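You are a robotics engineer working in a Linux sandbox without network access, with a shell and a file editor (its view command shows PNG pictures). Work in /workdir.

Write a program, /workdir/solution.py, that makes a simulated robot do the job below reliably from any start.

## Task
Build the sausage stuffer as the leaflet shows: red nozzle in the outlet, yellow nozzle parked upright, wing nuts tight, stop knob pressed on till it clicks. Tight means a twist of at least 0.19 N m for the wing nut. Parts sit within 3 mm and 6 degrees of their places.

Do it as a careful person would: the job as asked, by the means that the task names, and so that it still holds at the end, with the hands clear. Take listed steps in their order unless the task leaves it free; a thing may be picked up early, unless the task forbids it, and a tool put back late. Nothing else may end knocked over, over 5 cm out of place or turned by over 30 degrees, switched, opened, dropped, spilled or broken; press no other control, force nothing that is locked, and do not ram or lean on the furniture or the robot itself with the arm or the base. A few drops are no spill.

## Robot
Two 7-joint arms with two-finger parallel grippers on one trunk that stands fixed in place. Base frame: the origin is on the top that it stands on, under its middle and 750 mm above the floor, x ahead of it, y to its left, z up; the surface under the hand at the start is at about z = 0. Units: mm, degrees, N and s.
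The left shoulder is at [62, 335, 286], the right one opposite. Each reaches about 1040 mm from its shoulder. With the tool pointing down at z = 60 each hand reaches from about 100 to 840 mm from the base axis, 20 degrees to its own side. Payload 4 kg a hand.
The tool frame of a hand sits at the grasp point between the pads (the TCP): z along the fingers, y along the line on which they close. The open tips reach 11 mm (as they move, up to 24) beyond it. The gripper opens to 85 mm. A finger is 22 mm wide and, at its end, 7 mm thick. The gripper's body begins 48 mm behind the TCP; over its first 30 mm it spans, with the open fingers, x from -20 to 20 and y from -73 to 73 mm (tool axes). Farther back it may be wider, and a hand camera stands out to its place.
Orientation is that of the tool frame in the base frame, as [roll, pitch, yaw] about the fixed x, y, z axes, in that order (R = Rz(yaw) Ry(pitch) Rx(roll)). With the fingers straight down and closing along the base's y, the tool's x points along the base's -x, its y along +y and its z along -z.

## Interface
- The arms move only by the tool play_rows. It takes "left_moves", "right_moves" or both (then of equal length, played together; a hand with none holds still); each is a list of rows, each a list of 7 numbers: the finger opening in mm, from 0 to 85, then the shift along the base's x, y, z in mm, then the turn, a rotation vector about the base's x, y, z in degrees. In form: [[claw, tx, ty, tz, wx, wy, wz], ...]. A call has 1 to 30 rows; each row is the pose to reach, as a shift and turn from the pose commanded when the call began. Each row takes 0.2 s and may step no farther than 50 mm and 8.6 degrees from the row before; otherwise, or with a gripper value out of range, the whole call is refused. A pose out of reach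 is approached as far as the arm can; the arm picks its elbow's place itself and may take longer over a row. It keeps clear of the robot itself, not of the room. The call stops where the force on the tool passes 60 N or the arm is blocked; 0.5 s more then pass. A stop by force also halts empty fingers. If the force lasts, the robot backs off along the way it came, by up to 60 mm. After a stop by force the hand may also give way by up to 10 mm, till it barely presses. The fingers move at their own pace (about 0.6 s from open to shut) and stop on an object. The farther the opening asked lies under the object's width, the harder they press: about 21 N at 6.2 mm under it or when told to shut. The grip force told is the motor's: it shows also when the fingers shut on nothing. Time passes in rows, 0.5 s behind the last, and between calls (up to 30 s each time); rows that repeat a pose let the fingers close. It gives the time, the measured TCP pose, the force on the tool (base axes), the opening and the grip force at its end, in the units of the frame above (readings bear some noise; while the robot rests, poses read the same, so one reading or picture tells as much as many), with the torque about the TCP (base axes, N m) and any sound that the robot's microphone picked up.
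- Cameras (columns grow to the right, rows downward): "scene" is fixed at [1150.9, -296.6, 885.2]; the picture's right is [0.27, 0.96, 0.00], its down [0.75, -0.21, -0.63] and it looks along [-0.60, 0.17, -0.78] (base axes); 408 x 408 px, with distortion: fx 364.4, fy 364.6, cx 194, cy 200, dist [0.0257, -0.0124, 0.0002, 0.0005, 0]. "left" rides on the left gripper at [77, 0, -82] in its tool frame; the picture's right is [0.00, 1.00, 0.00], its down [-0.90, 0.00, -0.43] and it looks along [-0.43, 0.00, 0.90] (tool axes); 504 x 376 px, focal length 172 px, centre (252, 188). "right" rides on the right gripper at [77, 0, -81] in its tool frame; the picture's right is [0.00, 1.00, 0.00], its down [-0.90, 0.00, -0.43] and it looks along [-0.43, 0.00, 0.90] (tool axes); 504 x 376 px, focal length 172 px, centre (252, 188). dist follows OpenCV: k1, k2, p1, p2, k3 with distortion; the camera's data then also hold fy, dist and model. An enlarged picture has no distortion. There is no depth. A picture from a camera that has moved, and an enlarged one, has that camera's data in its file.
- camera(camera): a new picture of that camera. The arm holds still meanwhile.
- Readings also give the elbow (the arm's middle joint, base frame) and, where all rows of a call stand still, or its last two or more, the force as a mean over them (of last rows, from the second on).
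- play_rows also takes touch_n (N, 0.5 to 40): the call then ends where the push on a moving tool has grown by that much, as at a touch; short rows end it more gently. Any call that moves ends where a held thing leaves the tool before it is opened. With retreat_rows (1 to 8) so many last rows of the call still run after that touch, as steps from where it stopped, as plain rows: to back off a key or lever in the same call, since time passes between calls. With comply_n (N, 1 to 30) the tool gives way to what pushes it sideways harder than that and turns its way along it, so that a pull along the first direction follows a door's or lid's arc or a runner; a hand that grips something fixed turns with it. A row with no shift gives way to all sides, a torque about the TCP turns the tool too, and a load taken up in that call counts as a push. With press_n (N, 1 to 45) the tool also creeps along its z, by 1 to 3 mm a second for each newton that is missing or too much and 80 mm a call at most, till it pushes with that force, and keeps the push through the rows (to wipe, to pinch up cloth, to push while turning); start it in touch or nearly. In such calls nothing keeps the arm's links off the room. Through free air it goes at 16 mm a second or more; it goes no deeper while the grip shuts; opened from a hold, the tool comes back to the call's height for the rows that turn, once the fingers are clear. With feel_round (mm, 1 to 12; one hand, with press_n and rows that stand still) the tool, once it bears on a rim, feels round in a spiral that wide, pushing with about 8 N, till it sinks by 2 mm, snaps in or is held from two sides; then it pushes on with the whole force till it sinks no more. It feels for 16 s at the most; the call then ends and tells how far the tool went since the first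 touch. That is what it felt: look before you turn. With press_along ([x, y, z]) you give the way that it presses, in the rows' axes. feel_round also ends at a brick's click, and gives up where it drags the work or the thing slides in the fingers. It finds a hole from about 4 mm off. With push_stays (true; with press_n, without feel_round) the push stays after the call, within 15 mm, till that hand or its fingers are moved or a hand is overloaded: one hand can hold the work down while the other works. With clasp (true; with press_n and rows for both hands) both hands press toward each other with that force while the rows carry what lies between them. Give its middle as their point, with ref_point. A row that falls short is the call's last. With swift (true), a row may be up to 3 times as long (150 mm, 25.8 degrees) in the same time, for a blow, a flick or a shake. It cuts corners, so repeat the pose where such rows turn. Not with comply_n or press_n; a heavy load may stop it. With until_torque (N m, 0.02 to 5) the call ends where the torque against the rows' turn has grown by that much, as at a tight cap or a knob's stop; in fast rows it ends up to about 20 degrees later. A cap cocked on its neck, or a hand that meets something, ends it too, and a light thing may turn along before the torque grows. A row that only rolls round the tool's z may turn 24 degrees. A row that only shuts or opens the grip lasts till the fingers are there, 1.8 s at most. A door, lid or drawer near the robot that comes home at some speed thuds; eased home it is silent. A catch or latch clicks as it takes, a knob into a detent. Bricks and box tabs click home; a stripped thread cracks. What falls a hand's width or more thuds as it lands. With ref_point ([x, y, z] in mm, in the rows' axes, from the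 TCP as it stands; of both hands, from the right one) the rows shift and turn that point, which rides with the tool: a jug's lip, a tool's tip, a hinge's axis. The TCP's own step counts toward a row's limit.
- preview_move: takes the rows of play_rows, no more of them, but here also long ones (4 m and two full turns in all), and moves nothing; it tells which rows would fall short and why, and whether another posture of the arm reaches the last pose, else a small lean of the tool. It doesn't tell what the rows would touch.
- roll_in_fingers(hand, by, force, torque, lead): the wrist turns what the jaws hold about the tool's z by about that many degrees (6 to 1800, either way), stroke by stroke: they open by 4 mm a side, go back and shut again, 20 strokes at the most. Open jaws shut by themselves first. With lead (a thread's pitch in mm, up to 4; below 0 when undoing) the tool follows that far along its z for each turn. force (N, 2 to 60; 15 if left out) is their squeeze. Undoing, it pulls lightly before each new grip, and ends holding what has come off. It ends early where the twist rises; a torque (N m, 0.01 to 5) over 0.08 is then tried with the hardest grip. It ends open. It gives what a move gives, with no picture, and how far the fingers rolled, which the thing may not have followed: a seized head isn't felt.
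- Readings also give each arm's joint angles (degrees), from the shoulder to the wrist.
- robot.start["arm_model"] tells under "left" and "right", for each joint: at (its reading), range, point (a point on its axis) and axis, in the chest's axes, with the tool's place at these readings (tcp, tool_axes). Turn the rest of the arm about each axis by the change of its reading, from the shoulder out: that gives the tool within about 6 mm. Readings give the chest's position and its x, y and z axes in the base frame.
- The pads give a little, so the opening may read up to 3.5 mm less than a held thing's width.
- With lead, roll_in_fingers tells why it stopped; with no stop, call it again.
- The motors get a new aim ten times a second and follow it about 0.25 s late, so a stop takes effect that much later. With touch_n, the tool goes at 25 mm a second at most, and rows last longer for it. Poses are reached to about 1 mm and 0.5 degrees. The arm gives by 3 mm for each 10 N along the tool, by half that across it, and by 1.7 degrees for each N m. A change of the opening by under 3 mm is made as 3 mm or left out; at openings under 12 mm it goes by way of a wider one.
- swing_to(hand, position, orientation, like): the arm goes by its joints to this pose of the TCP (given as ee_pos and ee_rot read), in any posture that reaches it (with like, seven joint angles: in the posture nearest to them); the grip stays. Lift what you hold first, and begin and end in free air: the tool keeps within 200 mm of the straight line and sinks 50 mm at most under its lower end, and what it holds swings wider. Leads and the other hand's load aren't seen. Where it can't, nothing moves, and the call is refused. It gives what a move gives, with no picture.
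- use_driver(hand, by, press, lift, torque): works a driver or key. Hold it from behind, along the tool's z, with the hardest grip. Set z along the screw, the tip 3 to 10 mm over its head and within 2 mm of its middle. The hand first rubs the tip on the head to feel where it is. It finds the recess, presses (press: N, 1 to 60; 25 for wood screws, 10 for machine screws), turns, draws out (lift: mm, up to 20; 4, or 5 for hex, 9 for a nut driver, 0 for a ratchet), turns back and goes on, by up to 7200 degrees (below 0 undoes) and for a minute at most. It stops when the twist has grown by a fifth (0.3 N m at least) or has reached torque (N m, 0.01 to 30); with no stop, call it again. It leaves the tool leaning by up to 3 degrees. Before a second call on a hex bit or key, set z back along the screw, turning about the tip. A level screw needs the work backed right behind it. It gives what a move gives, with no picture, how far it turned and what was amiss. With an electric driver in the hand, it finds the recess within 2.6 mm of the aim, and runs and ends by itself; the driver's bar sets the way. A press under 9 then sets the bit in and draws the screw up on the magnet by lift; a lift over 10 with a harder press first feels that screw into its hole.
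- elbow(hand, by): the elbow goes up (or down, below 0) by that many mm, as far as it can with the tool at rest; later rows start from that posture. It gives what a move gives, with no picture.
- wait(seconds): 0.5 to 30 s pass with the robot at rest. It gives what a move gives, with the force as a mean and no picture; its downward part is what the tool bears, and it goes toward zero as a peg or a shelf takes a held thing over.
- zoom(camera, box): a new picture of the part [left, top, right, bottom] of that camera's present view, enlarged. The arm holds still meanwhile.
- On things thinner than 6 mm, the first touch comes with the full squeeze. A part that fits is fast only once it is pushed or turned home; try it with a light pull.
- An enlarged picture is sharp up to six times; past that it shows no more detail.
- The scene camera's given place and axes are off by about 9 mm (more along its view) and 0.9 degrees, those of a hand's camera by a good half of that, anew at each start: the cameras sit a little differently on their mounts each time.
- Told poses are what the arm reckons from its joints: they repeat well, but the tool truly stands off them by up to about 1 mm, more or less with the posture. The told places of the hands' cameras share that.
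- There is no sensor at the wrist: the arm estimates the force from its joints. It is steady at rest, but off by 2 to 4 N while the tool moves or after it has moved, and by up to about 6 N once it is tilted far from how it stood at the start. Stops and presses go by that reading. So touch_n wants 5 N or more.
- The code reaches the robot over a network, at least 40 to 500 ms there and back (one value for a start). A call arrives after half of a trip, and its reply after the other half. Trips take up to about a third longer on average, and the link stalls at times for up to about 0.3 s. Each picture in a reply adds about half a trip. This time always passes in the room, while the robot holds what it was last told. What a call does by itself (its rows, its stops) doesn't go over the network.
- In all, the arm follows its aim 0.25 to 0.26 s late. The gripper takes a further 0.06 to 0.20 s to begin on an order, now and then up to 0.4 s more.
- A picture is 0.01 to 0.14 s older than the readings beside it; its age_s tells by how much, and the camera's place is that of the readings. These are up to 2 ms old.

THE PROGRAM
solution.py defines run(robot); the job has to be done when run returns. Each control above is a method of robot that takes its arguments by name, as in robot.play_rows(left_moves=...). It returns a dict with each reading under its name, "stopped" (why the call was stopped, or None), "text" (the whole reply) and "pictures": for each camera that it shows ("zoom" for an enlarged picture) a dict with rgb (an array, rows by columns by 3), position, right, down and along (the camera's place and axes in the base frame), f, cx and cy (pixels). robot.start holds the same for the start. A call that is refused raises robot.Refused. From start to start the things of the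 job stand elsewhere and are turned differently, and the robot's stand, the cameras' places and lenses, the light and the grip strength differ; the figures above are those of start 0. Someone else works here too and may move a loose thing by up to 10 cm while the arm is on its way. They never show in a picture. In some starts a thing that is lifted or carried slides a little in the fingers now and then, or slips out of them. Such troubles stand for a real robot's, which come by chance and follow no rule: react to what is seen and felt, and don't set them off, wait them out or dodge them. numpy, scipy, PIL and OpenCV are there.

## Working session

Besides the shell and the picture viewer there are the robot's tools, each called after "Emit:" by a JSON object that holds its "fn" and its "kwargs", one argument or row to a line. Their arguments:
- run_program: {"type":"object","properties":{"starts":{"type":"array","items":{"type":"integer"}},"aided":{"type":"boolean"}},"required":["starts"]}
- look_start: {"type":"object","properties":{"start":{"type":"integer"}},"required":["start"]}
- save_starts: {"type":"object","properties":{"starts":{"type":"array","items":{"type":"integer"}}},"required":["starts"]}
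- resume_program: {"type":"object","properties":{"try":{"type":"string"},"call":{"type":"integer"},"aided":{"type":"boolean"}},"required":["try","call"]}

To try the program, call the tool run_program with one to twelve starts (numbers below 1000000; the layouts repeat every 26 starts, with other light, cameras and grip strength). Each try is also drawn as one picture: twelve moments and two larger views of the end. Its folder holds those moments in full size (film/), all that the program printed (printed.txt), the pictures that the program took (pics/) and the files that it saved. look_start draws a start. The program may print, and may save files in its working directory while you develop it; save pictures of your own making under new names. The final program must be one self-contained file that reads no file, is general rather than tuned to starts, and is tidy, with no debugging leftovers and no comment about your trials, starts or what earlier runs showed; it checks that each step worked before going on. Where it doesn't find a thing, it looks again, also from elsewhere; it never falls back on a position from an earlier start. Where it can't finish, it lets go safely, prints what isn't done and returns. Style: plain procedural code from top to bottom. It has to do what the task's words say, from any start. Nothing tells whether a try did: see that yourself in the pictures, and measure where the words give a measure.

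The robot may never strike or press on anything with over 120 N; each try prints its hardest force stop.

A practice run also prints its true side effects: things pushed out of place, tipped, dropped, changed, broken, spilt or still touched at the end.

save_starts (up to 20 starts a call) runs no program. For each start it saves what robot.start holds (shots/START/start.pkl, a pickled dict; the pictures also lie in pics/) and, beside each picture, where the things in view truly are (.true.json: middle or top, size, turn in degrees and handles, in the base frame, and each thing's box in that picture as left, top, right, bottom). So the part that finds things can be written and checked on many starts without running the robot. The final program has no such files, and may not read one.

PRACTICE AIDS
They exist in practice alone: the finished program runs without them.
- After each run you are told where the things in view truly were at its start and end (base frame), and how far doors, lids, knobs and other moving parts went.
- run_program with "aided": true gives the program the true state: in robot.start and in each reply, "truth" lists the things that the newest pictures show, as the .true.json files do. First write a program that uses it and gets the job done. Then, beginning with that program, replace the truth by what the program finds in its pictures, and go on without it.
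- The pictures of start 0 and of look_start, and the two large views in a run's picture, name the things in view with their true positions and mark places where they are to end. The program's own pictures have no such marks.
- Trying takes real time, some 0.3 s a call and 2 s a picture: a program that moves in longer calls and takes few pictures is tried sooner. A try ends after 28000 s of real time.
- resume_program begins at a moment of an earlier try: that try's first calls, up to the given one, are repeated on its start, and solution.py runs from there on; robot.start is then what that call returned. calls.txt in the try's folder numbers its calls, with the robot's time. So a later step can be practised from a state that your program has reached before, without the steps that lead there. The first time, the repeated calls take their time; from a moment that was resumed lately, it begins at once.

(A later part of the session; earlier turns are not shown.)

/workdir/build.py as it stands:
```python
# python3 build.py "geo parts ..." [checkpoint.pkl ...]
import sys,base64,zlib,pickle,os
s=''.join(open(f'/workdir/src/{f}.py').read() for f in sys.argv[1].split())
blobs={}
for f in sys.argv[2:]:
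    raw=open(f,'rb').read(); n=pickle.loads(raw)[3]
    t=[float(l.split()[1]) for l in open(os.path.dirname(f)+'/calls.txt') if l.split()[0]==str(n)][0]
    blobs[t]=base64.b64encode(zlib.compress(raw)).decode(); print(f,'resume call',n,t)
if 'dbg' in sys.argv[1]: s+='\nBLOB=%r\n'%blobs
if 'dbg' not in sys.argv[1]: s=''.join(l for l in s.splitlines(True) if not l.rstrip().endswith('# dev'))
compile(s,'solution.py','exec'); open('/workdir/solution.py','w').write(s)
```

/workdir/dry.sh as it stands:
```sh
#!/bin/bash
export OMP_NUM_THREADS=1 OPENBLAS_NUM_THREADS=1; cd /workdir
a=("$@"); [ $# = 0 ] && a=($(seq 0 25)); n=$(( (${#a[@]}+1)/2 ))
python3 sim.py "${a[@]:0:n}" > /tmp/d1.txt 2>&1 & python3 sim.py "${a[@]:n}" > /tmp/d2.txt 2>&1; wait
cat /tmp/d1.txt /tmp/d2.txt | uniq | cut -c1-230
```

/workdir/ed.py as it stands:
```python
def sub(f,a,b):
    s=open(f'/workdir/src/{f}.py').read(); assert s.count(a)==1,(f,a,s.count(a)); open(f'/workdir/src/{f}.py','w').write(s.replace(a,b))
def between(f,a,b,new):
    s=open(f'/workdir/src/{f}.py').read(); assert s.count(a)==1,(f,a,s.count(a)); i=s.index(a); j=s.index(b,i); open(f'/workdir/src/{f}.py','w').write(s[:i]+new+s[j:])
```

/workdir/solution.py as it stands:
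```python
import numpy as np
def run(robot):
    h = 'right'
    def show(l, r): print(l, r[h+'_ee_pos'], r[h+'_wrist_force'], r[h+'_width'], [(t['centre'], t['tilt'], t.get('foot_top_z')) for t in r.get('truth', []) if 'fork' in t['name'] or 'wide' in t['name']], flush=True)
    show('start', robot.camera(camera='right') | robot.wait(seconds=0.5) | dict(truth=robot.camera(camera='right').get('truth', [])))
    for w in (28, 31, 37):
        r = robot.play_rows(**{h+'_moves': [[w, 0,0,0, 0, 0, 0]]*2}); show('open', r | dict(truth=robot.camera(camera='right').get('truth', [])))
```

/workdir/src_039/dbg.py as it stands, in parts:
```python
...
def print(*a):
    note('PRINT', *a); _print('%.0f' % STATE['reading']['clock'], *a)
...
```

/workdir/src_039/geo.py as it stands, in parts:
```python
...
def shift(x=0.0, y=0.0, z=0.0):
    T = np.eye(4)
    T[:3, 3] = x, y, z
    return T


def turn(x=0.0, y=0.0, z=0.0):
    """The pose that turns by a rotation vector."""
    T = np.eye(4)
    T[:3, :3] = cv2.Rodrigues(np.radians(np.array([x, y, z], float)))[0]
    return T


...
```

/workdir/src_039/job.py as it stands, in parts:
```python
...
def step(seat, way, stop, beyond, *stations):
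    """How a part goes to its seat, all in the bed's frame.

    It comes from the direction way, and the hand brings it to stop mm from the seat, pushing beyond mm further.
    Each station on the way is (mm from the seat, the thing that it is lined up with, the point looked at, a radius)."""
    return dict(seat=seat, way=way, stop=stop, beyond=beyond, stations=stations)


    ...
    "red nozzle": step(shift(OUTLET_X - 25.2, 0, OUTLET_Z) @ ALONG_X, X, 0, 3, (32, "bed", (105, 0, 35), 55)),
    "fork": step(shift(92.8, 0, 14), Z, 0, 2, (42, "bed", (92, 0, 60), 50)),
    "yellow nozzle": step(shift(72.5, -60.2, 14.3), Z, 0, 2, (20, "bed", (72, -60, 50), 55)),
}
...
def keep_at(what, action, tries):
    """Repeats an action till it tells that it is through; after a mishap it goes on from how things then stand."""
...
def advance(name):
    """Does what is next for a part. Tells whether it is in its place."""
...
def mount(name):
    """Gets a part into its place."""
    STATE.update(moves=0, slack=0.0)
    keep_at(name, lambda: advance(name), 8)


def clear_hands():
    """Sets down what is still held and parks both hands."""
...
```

Emit:
{"fn": "resume_program", "kwargs": {
  "try": "039_start438",
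  "call": 464,
  "aided": true
}}

```text
start 438: the program ran to its end; ended at 996 s after 9 calls; force stops 0; side effects: none; picture: runs/042_start438/film.png
truly, at the start (base frame, mm): barrel gasket middle [719.0, -330.0, 23.0], turned 135.0 degrees; stuffer barrel middle [535.0, -284.0, 72.0], turned -159.0 degrees; stuffer piston middle [795.0, -255.0, 104.0], turned -95.0 degrees; gear head middle [170.0, 133.0, 38.0], turned -64.0 degrees; thick washer middle [633.0, -67.0, 22.0], turned 135.0 degrees; thick washer middle [594.0, -28.0, 22.0], turned 135.0 degrees; stuffer crank middle [696.0, -173.0, 25.0], turned 135.0 degrees; wide nozzle middle [302.0, 242.0, 34.0], turned 169.0 degrees; thin nozzle middle [458.0, 157.0, 70.0], turned 135.0 degrees; nozzle fork middle [468.0, 98.0, 47.0], turned 135.0 degrees; wing nut middle [764.0, -113.0, 11.0], turned -137.0 degrees; wing nut middle [596.0, -223.0, 23.0], turned 22.0 degrees; stop knob middle [383.0, 88.0, 26.0], turned -6.0 degrees; stuffer bed middle [409.0, -84.0, 113.0], turned 135.0 degrees; sausage stuffer leaflet middle [406.0, -457.0, 133.0], turned 126.0 degrees; stuffer board middle [449.0, -60.0, 16.0], turned 135.0 degrees
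truly, at the end (base frame, mm): barrel gasket middle [424.0, -100.0, 65.0], turned -135.0 degrees; stuffer barrel middle [424.0, -99.0, 128.0], turned -133.0 degrees; gear head middle [437.0, -113.0, 208.0], turned 134.0 degrees; thick washer middle [376.0, -145.0, 200.0], turned -158.0 degrees; stuffer crank middle [492.0, -170.0, 180.0], turned 134.0 degrees; wide nozzle middle [341.0, -15.0, 46.0], turned -67.0 degrees; thin nozzle middle [458.0, 157.0, 70.0], turned 135.0 degrees; nozzle fork middle [358.0, -33.0, 63.0], turned -46.0 degrees; wing nut middle [376.0, -145.0, 212.0], turned 165.0 degrees; wing nut middle [470.0, -53.0, 212.0], turned -168.0 degrees; stop knob middle [423.0, -100.0, 261.0], turned -60.0 degrees; stuffer bed middle [409.0, -84.0, 113.0], turned 134.0 degrees; stuffer board middle [449.0, -60.0, 16.0], turned 135.0 degrees; sausage stuffer leaflet middle [406.0, -457.0, 133.0], turned 126.0 degrees
start [354.0, -29.9, 102.5] [0.0, -2.1, 6.3] 26.1 [([341.0, -15.0, 46.0], 93, [26.0, 66.0]), ([358.0, -33.0, 63.0], 4, [28.0, 99.0])]
open [354.0, -30.1, 102.7] [0.7, -0.8, -0.4] 28.1 [([341.0, -15.0, 46.0], 93, [26.0, 66.0]), ([358.0, -33.0, 63.0], 2, [28.0, 99.0])]
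open [354.0, -30.1, 102.7] [0.9, -0.9, -0.5] 30.7 [([341.0, -15.0, 46.0], 93, [26.0, 66.0]), ([358.0, -33.0, 63.0], 2, [28.0, 99.0])]
open [354.0, -30.1, 102.7] [0.6, -1.2, -0.6] 36.8 [([341.0, -15.0, 46.0], 93, [26.0, 66.0]), ([358.0, -33.0, 63.0], 2, [28.0, 99.0])]
```

```bash
cd /workdir && python3 - <<'E'
from ed import *
sub('job','''    "fork": step(shift(92.8, 0, 14), Z, 0, 2, (42, "bed", (92, 0, 60), 50)),
''','''    "fork": step(shift(93, 0, 14) @ turn(y=1.5), Z, 0, 2, (42, "bed", (92, 0, 60), 50)),  # leans off the flange
''')
E
python3 build.py "geo parts see find arm grip scene job" && python3 lint.py solution.py; wc -l solution.py; awk 'length>122' solution.py | head; grep -n -i "# dev\|debug\|trial\|note(\|shot(\|open(\|pickle\|start [0-9]" solution.py | head; sed -n 1,40p solution.py; OMP_NUM_THREADS=1 ./dry.sh 3 14
```

```text
long []
prints ['print(f"{what}: {trouble}")', 'print(f"Stopped: {trouble}. Not done: {\', \'.join(to_do)}.")', 'print(f"The hands are not clear: {trouble}.")']
[]
2393 solution.py
"""Builds the sausage stuffer in the order of its leaflet.

The program keeps a model, WORLD, with the shape and pose of each thing. The hand cameras find the things and correct
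their poses by fitting the edges of the shapes to the pictures; grips and paths are chosen against this model. Each part
is taken, lined up with its seat by sight, slid home by feel and then looked at again. After a mishap the program takes
stock and goes on from how things then stand.

Units are mm, degrees and newtons. Poses are 4 x 4 matrices, in the base frame unless said otherwise.
"""
from functools import lru_cache
from itertools import product

import cv2
import numpy as np
from scipy.spatial.transform import Rotation

X, Y, Z = np.eye(3)


# ---------------------------------------------------------------- poses

def shift(x=0.0, y=0.0, z=0.0):
    T = np.eye(4)
    T[:3, 3] = x, y, z
    return T


def turn(x=0.0, y=0.0, z=0.0):
    """The pose that turns by a rotation vector."""
    T = np.eye(4)
    T[:3, :3] = cv2.Rodrigues(np.radians(np.array([x, y, z], float)))[0]
    return T


def inv(T):
    return np.linalg.inv(T)


def apply(T, points):
    return np.asarray(points, float) @ T[:3, :3].T + T[:3, 3]
3 clock 691 calls 214 cpu 21 gaR:3.4/0 baR:1.4/0 piR:0.5/0 heR:0.9/0 waL:3.1/0 waL:2.6/0 nuR:2.8/0 nuR:2.5/0 knR:3.2/14 crL:8.5/14 reR:1.9/14 foR:4.1/14 yeR:1.2/0
14 clock 715 calls 221 cpu 24 gaR:3.9/0 baR:1.4/0 piR:0.5/0 heR:0.9/0 waL:3.3/0 waL:2.6/0 nuL:2.5/0 nuR:2.8/0 knL:2.4/0 crL:8.1/14 reR:1.9/14 foR:3.2/14 yeL:1.4/0
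```

```bash
cd /workdir && python3 - <<'E'
from ed import *
sub('job','''    keep_at(name, lambda: advance(name), 8)
''','''    keep_at(name, lambda: advance(name), 8)
    if name == "knob" and not WORLD[name].get("clicked"):
        print("The knob sits in its place, but no click was heard.")
''')
E
python3 build.py "geo parts see find arm grip scene job" && python3 lint.py solution.py && OMP_NUM_THREADS=1 python3 sim.py 9 && rm -rf src_043 && cp -r src src_043 && cp solution.py final_043.py && md5sum solution.py
```

```text
long []
prints ['print(f"{what}: {trouble}")', 'print("The knob sits in its place, but no click was heard.")', 'print(f"Stopped: {trouble}. Not done: {\', \'.join(to_do)}.")', 'print(f"The hands are not clear: {trouble}.")']
[]
9 clock 677 calls 216 cpu 21 gaR:3.9/0 baR:1.4/0 piR:0.4/0 heR:0.9/0 waR:2.9/0 waR:2.6/0 nuR:3.4/0 nuR:4.9/0 knR:2.6/14 crR:8.9/14 reR:1.5/0 foR:2.2/14 yeR:1.0/0
d1d2d0b82ddd492dc56da0bba686c1ec  solution.py
```

Emit:
{"fn": "run_program", "kwargs": {
  "starts": [521,525,528,529,531,534,536,539]
}}

```text
start 521: the program ran to its end; ended at 951 s after 451 calls; force stops 0; side effects: none; picture: runs/043_start521/film.png
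truly, at the start (base frame, mm): barrel gasket middle [719.0, -259.0, 23.0], turned 135.0 degrees; stuffer barrel middle [501.0, -186.0, 72.0], turned -173.0 degrees; stuffer piston middle [626.0, -336.0, 104.0], turned 135.0 degrees; gear head middle [195.0, 199.0, 38.0], turned 153.0 degrees; thick washer middle [633.0, 4.0, 22.0], turned 135.0 degrees; thick washer middle [594.0, 43.0, 22.0], turned 135.0 degrees; stuffer crank middle [696.0, -102.0, 25.0], turned 135.0 degrees; wide nozzle middle [302.0, 313.0, 34.0], turned 169.0 degrees; thin nozzle middle [559.0, 158.0, 58.0], turned -131.0 degrees; nozzle fork middle [468.0, 169.0, 47.0], turned 135.0 degrees; wing nut middle [563.0, -127.0, 23.0], turned 46.0 degrees; wing nut middle [535.0, 60.0, 23.0], turned -161.0 degrees; stop knob middle [743.0, -345.0, 14.0], turned 162.0 degrees; sausage stuffer leaflet middle [402.0, -383.0, 133.0], turned 128.0 degrees; stuffer bed middle [409.0, -13.0, 113.0], turned 135.0 degrees; stuffer board middle [449.0, 11.0, 16.0], turned 135.0 degrees
truly, at the end (base frame, mm): barrel gasket middle [424.0, -27.0, 65.0], turned 158.0 degrees; stuffer barrel middle [423.0, -27.0, 128.0], turned -153.0 degrees; stuffer piston middle [423.0, -28.0, 167.0], turned 177.0 degrees; gear head middle [437.0, -42.0, 208.0], turned 135.0 degrees; thick washer middle [376.0, -74.0, 200.0], turned -169.0 degrees; thick washer middle [470.0, 19.0, 200.0], turned 152.0 degrees; stuffer crank middle [493.0, -97.0, 180.0], turned 135.0 degrees; wide nozzle middle [340.0, 55.0, 46.0], turned -125.0 degrees; thin nozzle middle [415.0, 65.0, 84.0], turned -22.0 degrees; nozzle fork middle [358.0, 38.0, 61.0], turned 135.0 degrees; wing nut middle [377.0, -75.0, 212.0], turned -141.0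 degrees; wing nut middle [470.0, 19.0, 212.0], turned 142.0 degrees; stop knob middle [423.0, -28.0, 261.0], turned -126.0 degrees; sausage stuffer leaflet middle [402.0, -383.0, 133.0], turned 128.0 degrees

start 525: the program ran to its end; ended at 1041 s after 479 calls; force stops 0; side effects: none; picture: runs/043_start525/film.png
truly, at the start (base frame, mm): barrel gasket middle [755.0, -365.0, 23.0], turned 135.0 degrees; stuffer barrel middle [734.0, -498.0, 68.0], turned -60.0 degrees; stuffer piston middle [832.0, -290.0, 104.0], turned -135.0 degrees; gear head middle [155.0, 71.0, 38.0], turned 120.0 degrees; thick washer middle [668.0, -102.0, 22.0], turned 135.0 degrees; thick washer middle [629.0, -63.0, 22.0], turned 135.0 degrees; stuffer crank middle [732.0, -208.0, 25.0], turned 135.0 degrees; wide nozzle middle [338.0, 207.0, 34.0], turned 169.0 degrees; thin nozzle middle [624.0, -157.0, 70.0], turned -71.0 degrees; nozzle fork middle [503.0, 63.0, 47.0], turned 135.0 degrees; wing nut middle [331.0, 103.0, 23.0], turned 163.0 degrees; wing nut middle [245.0, -57.0, 23.0], turned 170.0 degrees; stop knob middle [474.0, -257.0, 26.0], turned -107.0 degrees; stuffer bed middle [445.0, -119.0, 113.0], turned 135.0 degrees; stuffer board middle [484.0, -95.0, 16.0], turned 135.0 degrees; sausage stuffer leaflet middle [461.0, -468.0, 133.0], turned 135.0 degrees
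truly, at the end (base frame, mm): barrel gasket middle [458.0, -134.0, 65.0], turned 112.0 degrees; stuffer barrel middle [459.0, -134.0, 128.0], turned -14.0 degrees; stuffer piston middle [458.0, -134.0, 167.0], turned -118.0 degrees; gear head middle [473.0, -148.0, 208.0], turned 135.0 degrees; thick washer middle [412.0, -180.0, 200.0], turned 178.0 degrees; thick washer middle [506.0, -87.0, 200.0], turned 153.0 degrees; stuffer crank middle [529.0, -204.0, 180.0], turned 135.0 degrees; wide nozzle middle [377.0, -51.0, 46.0], turned -73.0 degrees; thin nozzle middle [451.0, -41.0, 84.0], turned 2.0 degrees; nozzle fork middle [394.0, -68.0, 61.0], turned 134.0 degrees; wing nut middle [506.0, -88.0, 212.0], turned 127.0 degrees; wing nut middle [412.0, -181.0, 212.0], turned -157.0 degrees; stop knob middle [458.0, -134.0, 261.0], turned -41.0 degrees; sausage stuffer leaflet middle [461.0, -468.0, 133.0], turned 135.0 degrees
nut 1: it is not where it was seen

start 528: the program ran to its end; ended at 887 s after 466 calls; force stops 0; side effects: none; picture: runs/043_start528/film.png
truly, at the start (base frame, mm): barrel gasket middle [755.0, -295.0, 23.0], turned 135.0 degrees; stuffer barrel middle [598.0, -158.0, 72.0], turned -47.0 degrees; stuffer piston middle [661.0, -371.0, 104.0], turned 135.0 degrees; gear head middle [261.0, 139.0, 38.0], turned 108.0 degrees; thick washer middle [668.0, -32.0, 22.0], turned 135.0 degrees; thick washer middle [629.0, 7.0, 22.0], turned 135.0 degrees; stuffer crank middle [732.0, -137.0, 25.0], turned 135.0 degrees; wide nozzle middle [338.0, 278.0, 34.0], turned 169.0 degrees; thin nozzle middle [368.0, 63.0, 70.0], turned 117.0 degrees; nozzle fork middle [503.0, 133.0, 47.0], turned 135.0 degrees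; wing nut middle [674.0, -232.0, 23.0], turned 70.0 degrees; wing nut middle [281.0, -54.0, 23.0], turned 24.0 degrees; stop knob middle [544.0, 17.0, 26.0], turned -25.0 degrees; sausage stuffer leaflet middle [468.0, -394.0, 133.0], turned 136.0 degrees; stuffer bed middle [445.0, -49.0, 113.0], turned 135.0 degrees; stuffer board middle [484.0, -25.0, 16.0], turned 135.0 degrees
truly, at the end (base frame, mm): barrel gasket middle [459.0, -64.0, 65.0], turned 100.0 degrees; stuffer barrel middle [459.0, -63.0, 128.0], turned -28.0 degrees; stuffer piston middle [459.0, -63.0, 167.0], turned 165.0 degrees; gear head middle [473.0, -78.0, 208.0], turned 135.0 degrees; thick washer middle [412.0, -110.0, 200.0], turned -153.0 degrees; thick washer middle [506.0, -16.0, 200.0], turned 153.0 degrees; stuffer crank middle [529.0, -133.0, 180.0], turned 135.0 degrees; wide nozzle middle [377.0, 20.0, 46.0], turned -47.0 degrees; thin nozzle middle [452.0, 30.0, 84.0], turned 159.0 degrees; nozzle fork middle [394.0, 3.0, 61.0], turned 135.0 degrees; wing nut middle [506.0, -17.0, 212.0], turned 178.0 degrees; wing nut middle [413.0, -110.0, 212.0], turned -2.0 degrees; stop knob middle [459.0, -63.0, 261.0], turned -23.0 degrees; sausage stuffer leaflet middle [468.0, -394.0, 133.0], turned 136.0 degrees

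start 529: the program ran to its end; ended at 910 s after 465 calls; force stops 0; side effects: none; picture: runs/043_start529/film.png
truly, at the start (base frame, mm): barrel gasket middle [755.0, -295.0, 23.0], turned 135.0 degrees; stuffer barrel middle [547.0, -167.0, 72.0], turned 117.0 degrees; stuffer piston middle [668.0, -227.0, 104.0], turned 145.0 degrees; gear head middle [204.0, 160.0, 38.0], turned -46.0 degrees; thick washer middle [668.0, -32.0, 22.0], turned 135.0 degrees; thick washer middle [629.0, 7.0, 22.0], turned 135.0 degrees; stuffer crank middle [732.0, -137.0, 25.0], turned 135.0 degrees; wide nozzle middle [338.0, 278.0, 34.0], turned 169.0 degrees; thin nozzle middle [260.0, 40.0, 70.0], turned 66.0 degrees; nozzle fork middle [503.0, 133.0, 47.0], turned 135.0 degrees; wing nut middle [363.0, 45.0, 23.0], turned 126.0 degrees; wing nut middle [394.0, 208.0, 23.0], turned 123.0 degrees; stop knob middle [805.0, -237.0, 26.0], turned 176.0 degrees; sausage stuffer leaflet middle [427.0, -398.0, 133.0], turned 134.0 degrees; stuffer bed middle [445.0, -49.0, 113.0], turned 135.0 degrees; stuffer board middle [484.0, -25.0, 16.0], turned 135.0 degrees
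truly, at the end (base frame, mm): barrel gasket middle [460.0, -64.0, 65.0], turned -132.0 degrees; stuffer barrel middle [460.0, -63.0, 128.0], turned 123.0 degrees; stuffer piston middle [459.0, -63.0, 167.0], turned 160.0 degrees; gear head middle [473.0, -77.0, 208.0], turned 135.0 degrees; thick washer middle [412.0, -110.0, 200.0], turned -160.0 degrees; thick washer middle [506.0, -16.0, 200.0], turned 148.0 degrees; stuffer crank middle [530.0, -133.0, 180.0], turned 135.0 degrees; wide nozzle middle [377.0, 20.0, 46.0], turned -105.0 degrees; thin nozzle middle [451.0, 30.0, 84.0], turned 95.0 degrees; nozzle fork middle [393.0, 2.0, 61.0], turned 136.0 degrees; wing nut middle [413.0, -110.0, 212.0], turned -120.0 degrees; wing nut middle [506.0, -17.0, 212.0], turned 129.0 degrees; stop knob middle [459.0, -63.0, 261.0], turned 178.0 degrees; sausage stuffer leaflet middle [427.0, -398.0, 133.0], turned 134.0 degrees

start 531: the program ran to its end; ended at 1111 s after 565 calls; force stops 0; side effects: none; picture: runs/043_start531/film.png
truly, at the start (base frame, mm): barrel gasket middle [790.0, -401.0, 23.0], turned 135.0 degrees; stuffer barrel middle [581.0, -314.0, 72.0], turned 140.0 degrees; stuffer piston middle [697.0, -477.0, 104.0], turned 135.0 degrees; gear head middle [247.0, 17.0, 38.0], turned -63.0 degrees; thick washer middle [704.0, -138.0, 22.0], turned 135.0 degrees; thick washer middle [665.0, -99.0, 22.0], turned 135.0 degrees; stuffer crank middle [767.0, -243.0, 25.0], turned 135.0 degrees; wide nozzle middle [373.0, 172.0, 34.0], turned 168.0 degrees; thin nozzle middle [395.0, -20.0, 70.0], turned -14.0 degrees; nozzle fork middle [539.0, 27.0, 47.0], turned 135.0 degrees; wing nut middle [728.0, -353.0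, 23.0], turned 116.0 degrees; wing nut middle [454.0, 202.0, 11.0], turned -22.0 degrees; stop knob middle [807.0, -494.0, 14.0], turned -177.0 degrees; sausage stuffer leaflet middle [456.0, -492.0, 133.0], turned 127.0 degrees; stuffer bed middle [480.0, -155.0, 113.0], turned 135.0 degrees; stuffer board middle [520.0, -131.0, 16.0], turned 135.0 degrees
truly, at the end (base frame, mm): barrel gasket middle [495.0, -171.0, 65.0], turned -134.0 degrees; stuffer barrel middle [494.0, -169.0, 128.0], turned -174.0 degrees; stuffer piston middle [494.0, -169.0, 167.0], turned 167.0 degrees; gear head middle [509.0, -183.0, 208.0], turned 135.0 degrees; thick washer middle [447.0, -216.0, 200.0], turned -164.0 degrees; thick washer middle [542.0, -122.0, 200.0], turned 157.0 degrees; stuffer crank middle [564.0, -239.0, 180.0], turned 135.0 degrees; wide nozzle middle [412.0, -86.0, 46.0], turned -26.0 degrees; thin nozzle middle [487.0, -77.0, 84.0], turned 24.0 degrees; nozzle fork middle [429.0, -103.0, 61.0], turned 135.0 degrees; wing nut middle [542.0, -123.0, 212.0], turned 122.0 degrees; wing nut middle [448.0, -216.0, 212.0], turned 21.0 degrees; stop knob middle [494.0, -169.0, 261.0], turned -99.0 degrees; sausage stuffer leaflet middle [456.0, -492.0, 133.0], turned 127.0 degrees
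gasket: it slipped out of the fingers
nut 2: it slipped out of the fingers

start 534: the program ran to its end; ended at 1174 s after 503 calls; force stops 0; side effects: none; picture: runs/043_start534/film.png
truly, at the start (base frame, mm): barrel gasket middle [755.0, -224.0, 23.0], turned 135.0 degrees; stuffer barrel middle [594.0, -114.0, 72.0], turned -28.0 degrees; stuffer piston middle [661.0, -300.0, 104.0], turned 135.0 degrees; gear head middle [128.0, 172.0, 38.0], turned 41.0 degrees; thick washer middle [668.0, 39.0, 22.0], turned 135.0 degrees; thick washer middle [629.0, 78.0, 22.0], turned 135.0 degrees; stuffer crank middle [732.0, -66.0, 25.0], turned 135.0 degrees; wide nozzle middle [338.0, 348.0, 34.0], turned 169.0 degrees; thin nozzle middle [477.0, 312.0, 58.0], turned 55.0 degrees; nozzle fork middle [503.0, 204.0, 47.0], turned 135.0 degrees; wing nut middle [629.0, 4.0, 23.0], turned 88.0 degrees; wing nut middle [298.0, 148.0, 23.0], turned 3.0 degrees; stop knob middle [606.0, 188.0, 14.0], turned -140.0 degrees; sausage stuffer leaflet middle [454.0, -331.0, 133.0], turned 140.0 degrees; stuffer bed middle [445.0, 22.0, 113.0], turned 135.0 degrees; stuffer board middle [484.0, 46.0, 16.0], turned 135.0 degrees
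truly, at the end (base frame, mm): barrel gasket middle [461.0, 7.0, 65.0], turned -132.0 degrees; stuffer barrel middle [460.0, 7.0, 128.0], turned -5.0 degrees; stuffer piston middle [460.0, 7.0, 167.0], turned 177.0 degrees; gear head middle [474.0, -7.0, 208.0], turned 135.0 degrees; thick washer middle [413.0, -39.0, 200.0], turned -61.0 degrees; thick washer middle [506.0, 54.0, 200.0], turned -137.0 degrees; stuffer crank middle [529.0, -62.0, 180.0], turned 135.0 degrees; wide nozzle middle [376.0, 90.0, 46.0], turned -123.0 degrees; thin nozzle middle [452.0, 101.0, 84.0], turned 149.0 degrees; nozzle fork middle [394.0, 74.0, 61.0], turned -45.0 degrees; wing nut middle [506.0, 54.0, 212.0], turned 110.0 degrees; wing nut middle [413.0, -39.0, 212.0], turned 4.0 degrees; stop knob middle [460.0, 7.0, 261.0], turned 142.0 degrees; sausage stuffer leaflet middle [454.0, -331.0, 133.0], turned 140.0 degrees
nut 1: it is not where it was seen
nut 2: it slipped out of the fingers

start 536: the program ran to its end; ended at 1017 s after 507 calls; force stops 0; side effects: none; picture: runs/043_start536/film.png
truly, at the start (base frame, mm): barrel gasket middle [755.0, -295.0, 23.0], turned 135.0 degrees; stuffer barrel middle [639.0, -217.0, 72.0], turned 20.0 degrees; stuffer piston middle [696.0, -377.0, 104.0], turned -44.0 degrees; gear head middle [293.0, 107.0, 38.0], turned 72.0 degrees; thick washer middle [668.0, -32.0, 22.0], turned 135.0 degrees; thick washer middle [629.0, 7.0, 22.0], turned 135.0 degrees; stuffer crank middle [732.0, -137.0, 25.0], turned 135.0 degrees; wide nozzle middle [338.0, 278.0, 34.0], turned 169.0 degrees; thin nozzle middle [114.0, 192.0, 70.0], turned 56.0 degrees; nozzle fork middle [503.0, 133.0, 47.0],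 turned 135.0 degrees; wing nut middle [641.0, 96.0, 11.0], turned -19.0 degrees; wing nut middle [585.0, 155.0, 8.0], turned 135.0 degrees; stop knob middle [832.0, -241.0, 26.0], turned 34.0 degrees; stuffer bed middle [445.0, -49.0, 113.0], turned 135.0 degrees; stuffer board middle [484.0, -25.0, 16.0], turned 135.0 degrees; sausage stuffer leaflet middle [445.0, -423.0, 133.0], turned 135.0 degrees
truly, at the end (base frame, mm): barrel gasket middle [460.0, -62.0, 65.0], turned 95.0 degrees; stuffer barrel middle [459.0, -63.0, 128.0], turned 42.0 degrees; stuffer piston middle [459.0, -63.0, 167.0], turned -4.0 degrees; gear head middle [474.0, -77.0, 208.0], turned 135.0 degrees; thick washer middle [412.0, -109.0, 200.0], turned -174.0 degrees; thick washer middle [506.0, -16.0, 200.0], turned 149.0 degrees; stuffer crank middle [529.0, -133.0, 180.0], turned 135.0 degrees; wide nozzle middle [377.0, 20.0, 46.0], turned -28.0 degrees; thin nozzle middle [451.0, 30.0, 84.0], turned 95.0 degrees; nozzle fork middle [394.0, 3.0, 61.0], turned 135.0 degrees; wing nut middle [413.0, -110.0, 212.0], turned -58.0 degrees; wing nut middle [506.0, -17.0, 212.0], turned 70.0 degrees; stop knob middle [459.0, -63.0, 261.0], turned 73.0 degrees; sausage stuffer leaflet middle [445.0, -423.0, 133.0], turned 135.0 degrees
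fork: it stopped 3 mm short of its place

start 539: the program ran to its end; ended at 1010 s after 472 calls; force stops 0; side effects: none; picture: runs/043_start539/film.png
truly, at the start (base frame, mm): barrel gasket middle [719.0, -259.0, 23.0], turned 135.0 degrees; stuffer barrel middle [798.0, -166.0, 72.0], turned -136.0 degrees; stuffer piston middle [626.0, -336.0, 104.0], turned 135.0 degrees; gear head middle [172.0, 186.0, 38.0], turned -47.0 degrees; thick washer middle [633.0, 4.0, 22.0], turned 135.0 degrees; thick washer middle [594.0, 43.0, 22.0], turned 135.0 degrees; stuffer crank middle [696.0, -102.0, 25.0], turned 135.0 degrees; wide nozzle middle [302.0, 313.0, 34.0], turned 169.0 degrees; thin nozzle middle [315.0, 200.0, 70.0], turned 45.0 degrees; nozzle fork middle [468.0, 169.0, 47.0], turned 135.0 degrees; wing nut middle [407.0, 340.0, 11.0], turned -121.0 degrees; wing nut middle [431.0, 289.0, 11.0], turned 90.0 degrees; stop knob middle [652.0, -193.0, 26.0], turned -101.0 degrees; sausage stuffer leaflet middle [402.0, -357.0, 133.0], turned 137.0 degrees; stuffer bed middle [409.0, -13.0, 113.0], turned 135.0 degrees; stuffer board middle [449.0, 11.0, 16.0], turned 135.0 degrees
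truly, at the end (base frame, mm): barrel gasket middle [426.0, -28.0, 65.0], turned -132.0 degrees; stuffer barrel middle [425.0, -28.0, 128.0], turned -126.0 degrees; stuffer piston middle [425.0, -28.0, 167.0], turned -176.0 degrees; gear head middle [439.0, -42.0, 208.0], turned 135.0 degrees; thick washer middle [377.0, -76.0, 200.0], turned -145.0 degrees; thick washer middle [472.0, 17.0, 200.0], turned 148.0 degrees; stuffer crank middle [495.0, -98.0, 180.0], turned 135.0 degrees; wide nozzle middle [341.0, 54.0, 46.0], turned -123.0 degrees; thin nozzle middle [416.0, 65.0, 84.0], turned 76.0 degrees; nozzle fork middle [359.0, 38.0, 61.0], turned 134.0 degrees; wing nut middle [471.0, 18.0, 213.0], turned 11.0 degrees; wing nut middle [378.0, -75.0, 212.0], turned -21.0 degrees; stop knob middle [425.0, -28.0, 261.0], turned -70.0 degrees; sausage stuffer leaflet middle [402.0, -357.0, 133.0], turned 137.0 degrees
```

View /workdir/runs/043_start531/film.png

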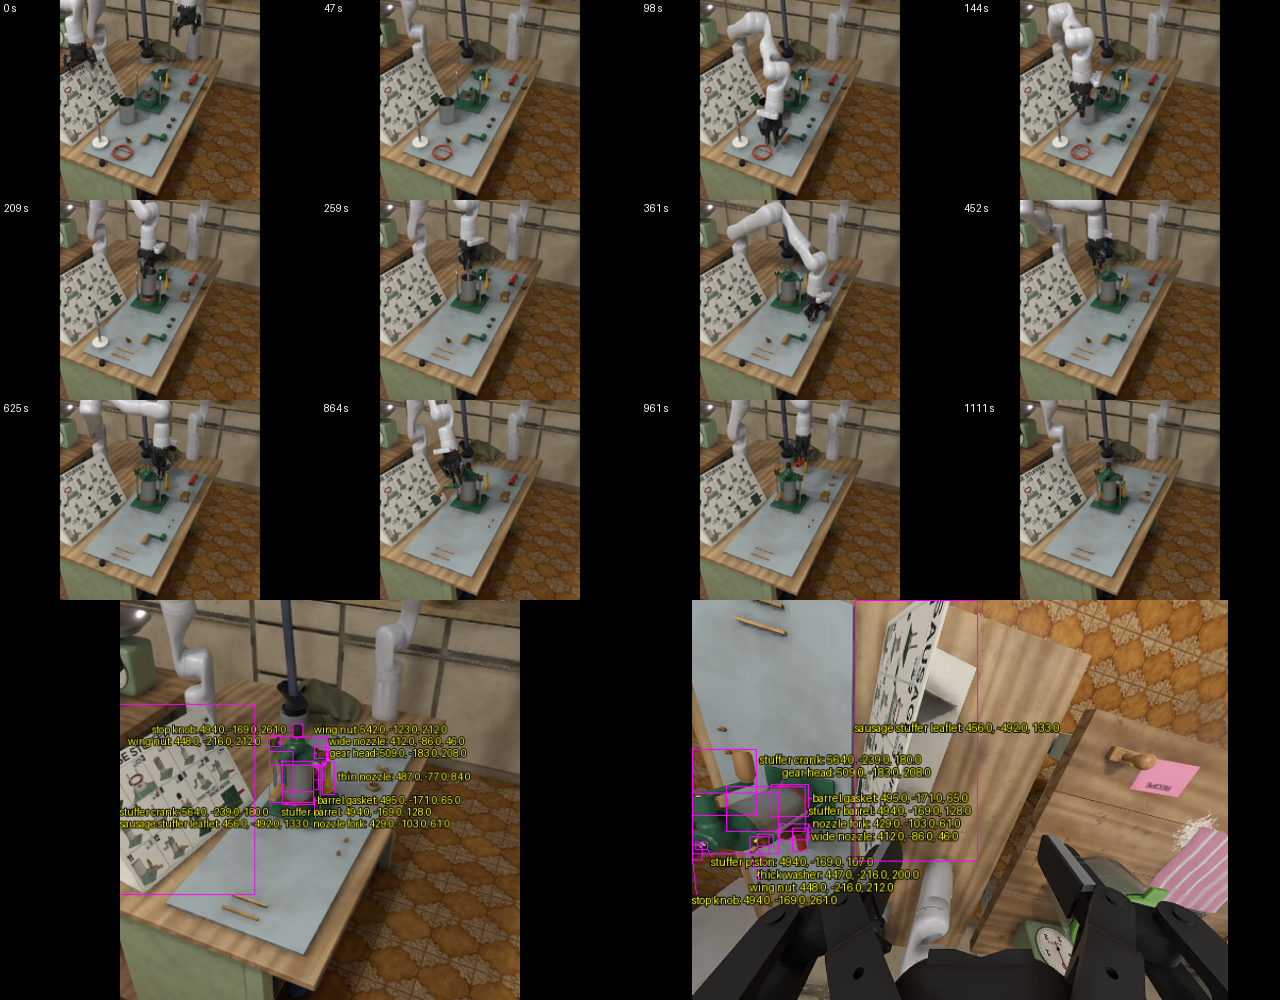

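```bash
cd /workdir; ls runs/043_start536; ls runs/043_start536/pics | wc -l; sed -n 1,3p runs/043_start536/calls.txt; md5sum solution.py
```

```text
calls.txt
film
film.png
pics
printed.txt
solution.py
350
1 1.8 s play_rows
2 8.8 s swing_to
3 10.0 s play_rows
d1d2d0b82ddd492dc56da0bba686c1ec  solution.py
```

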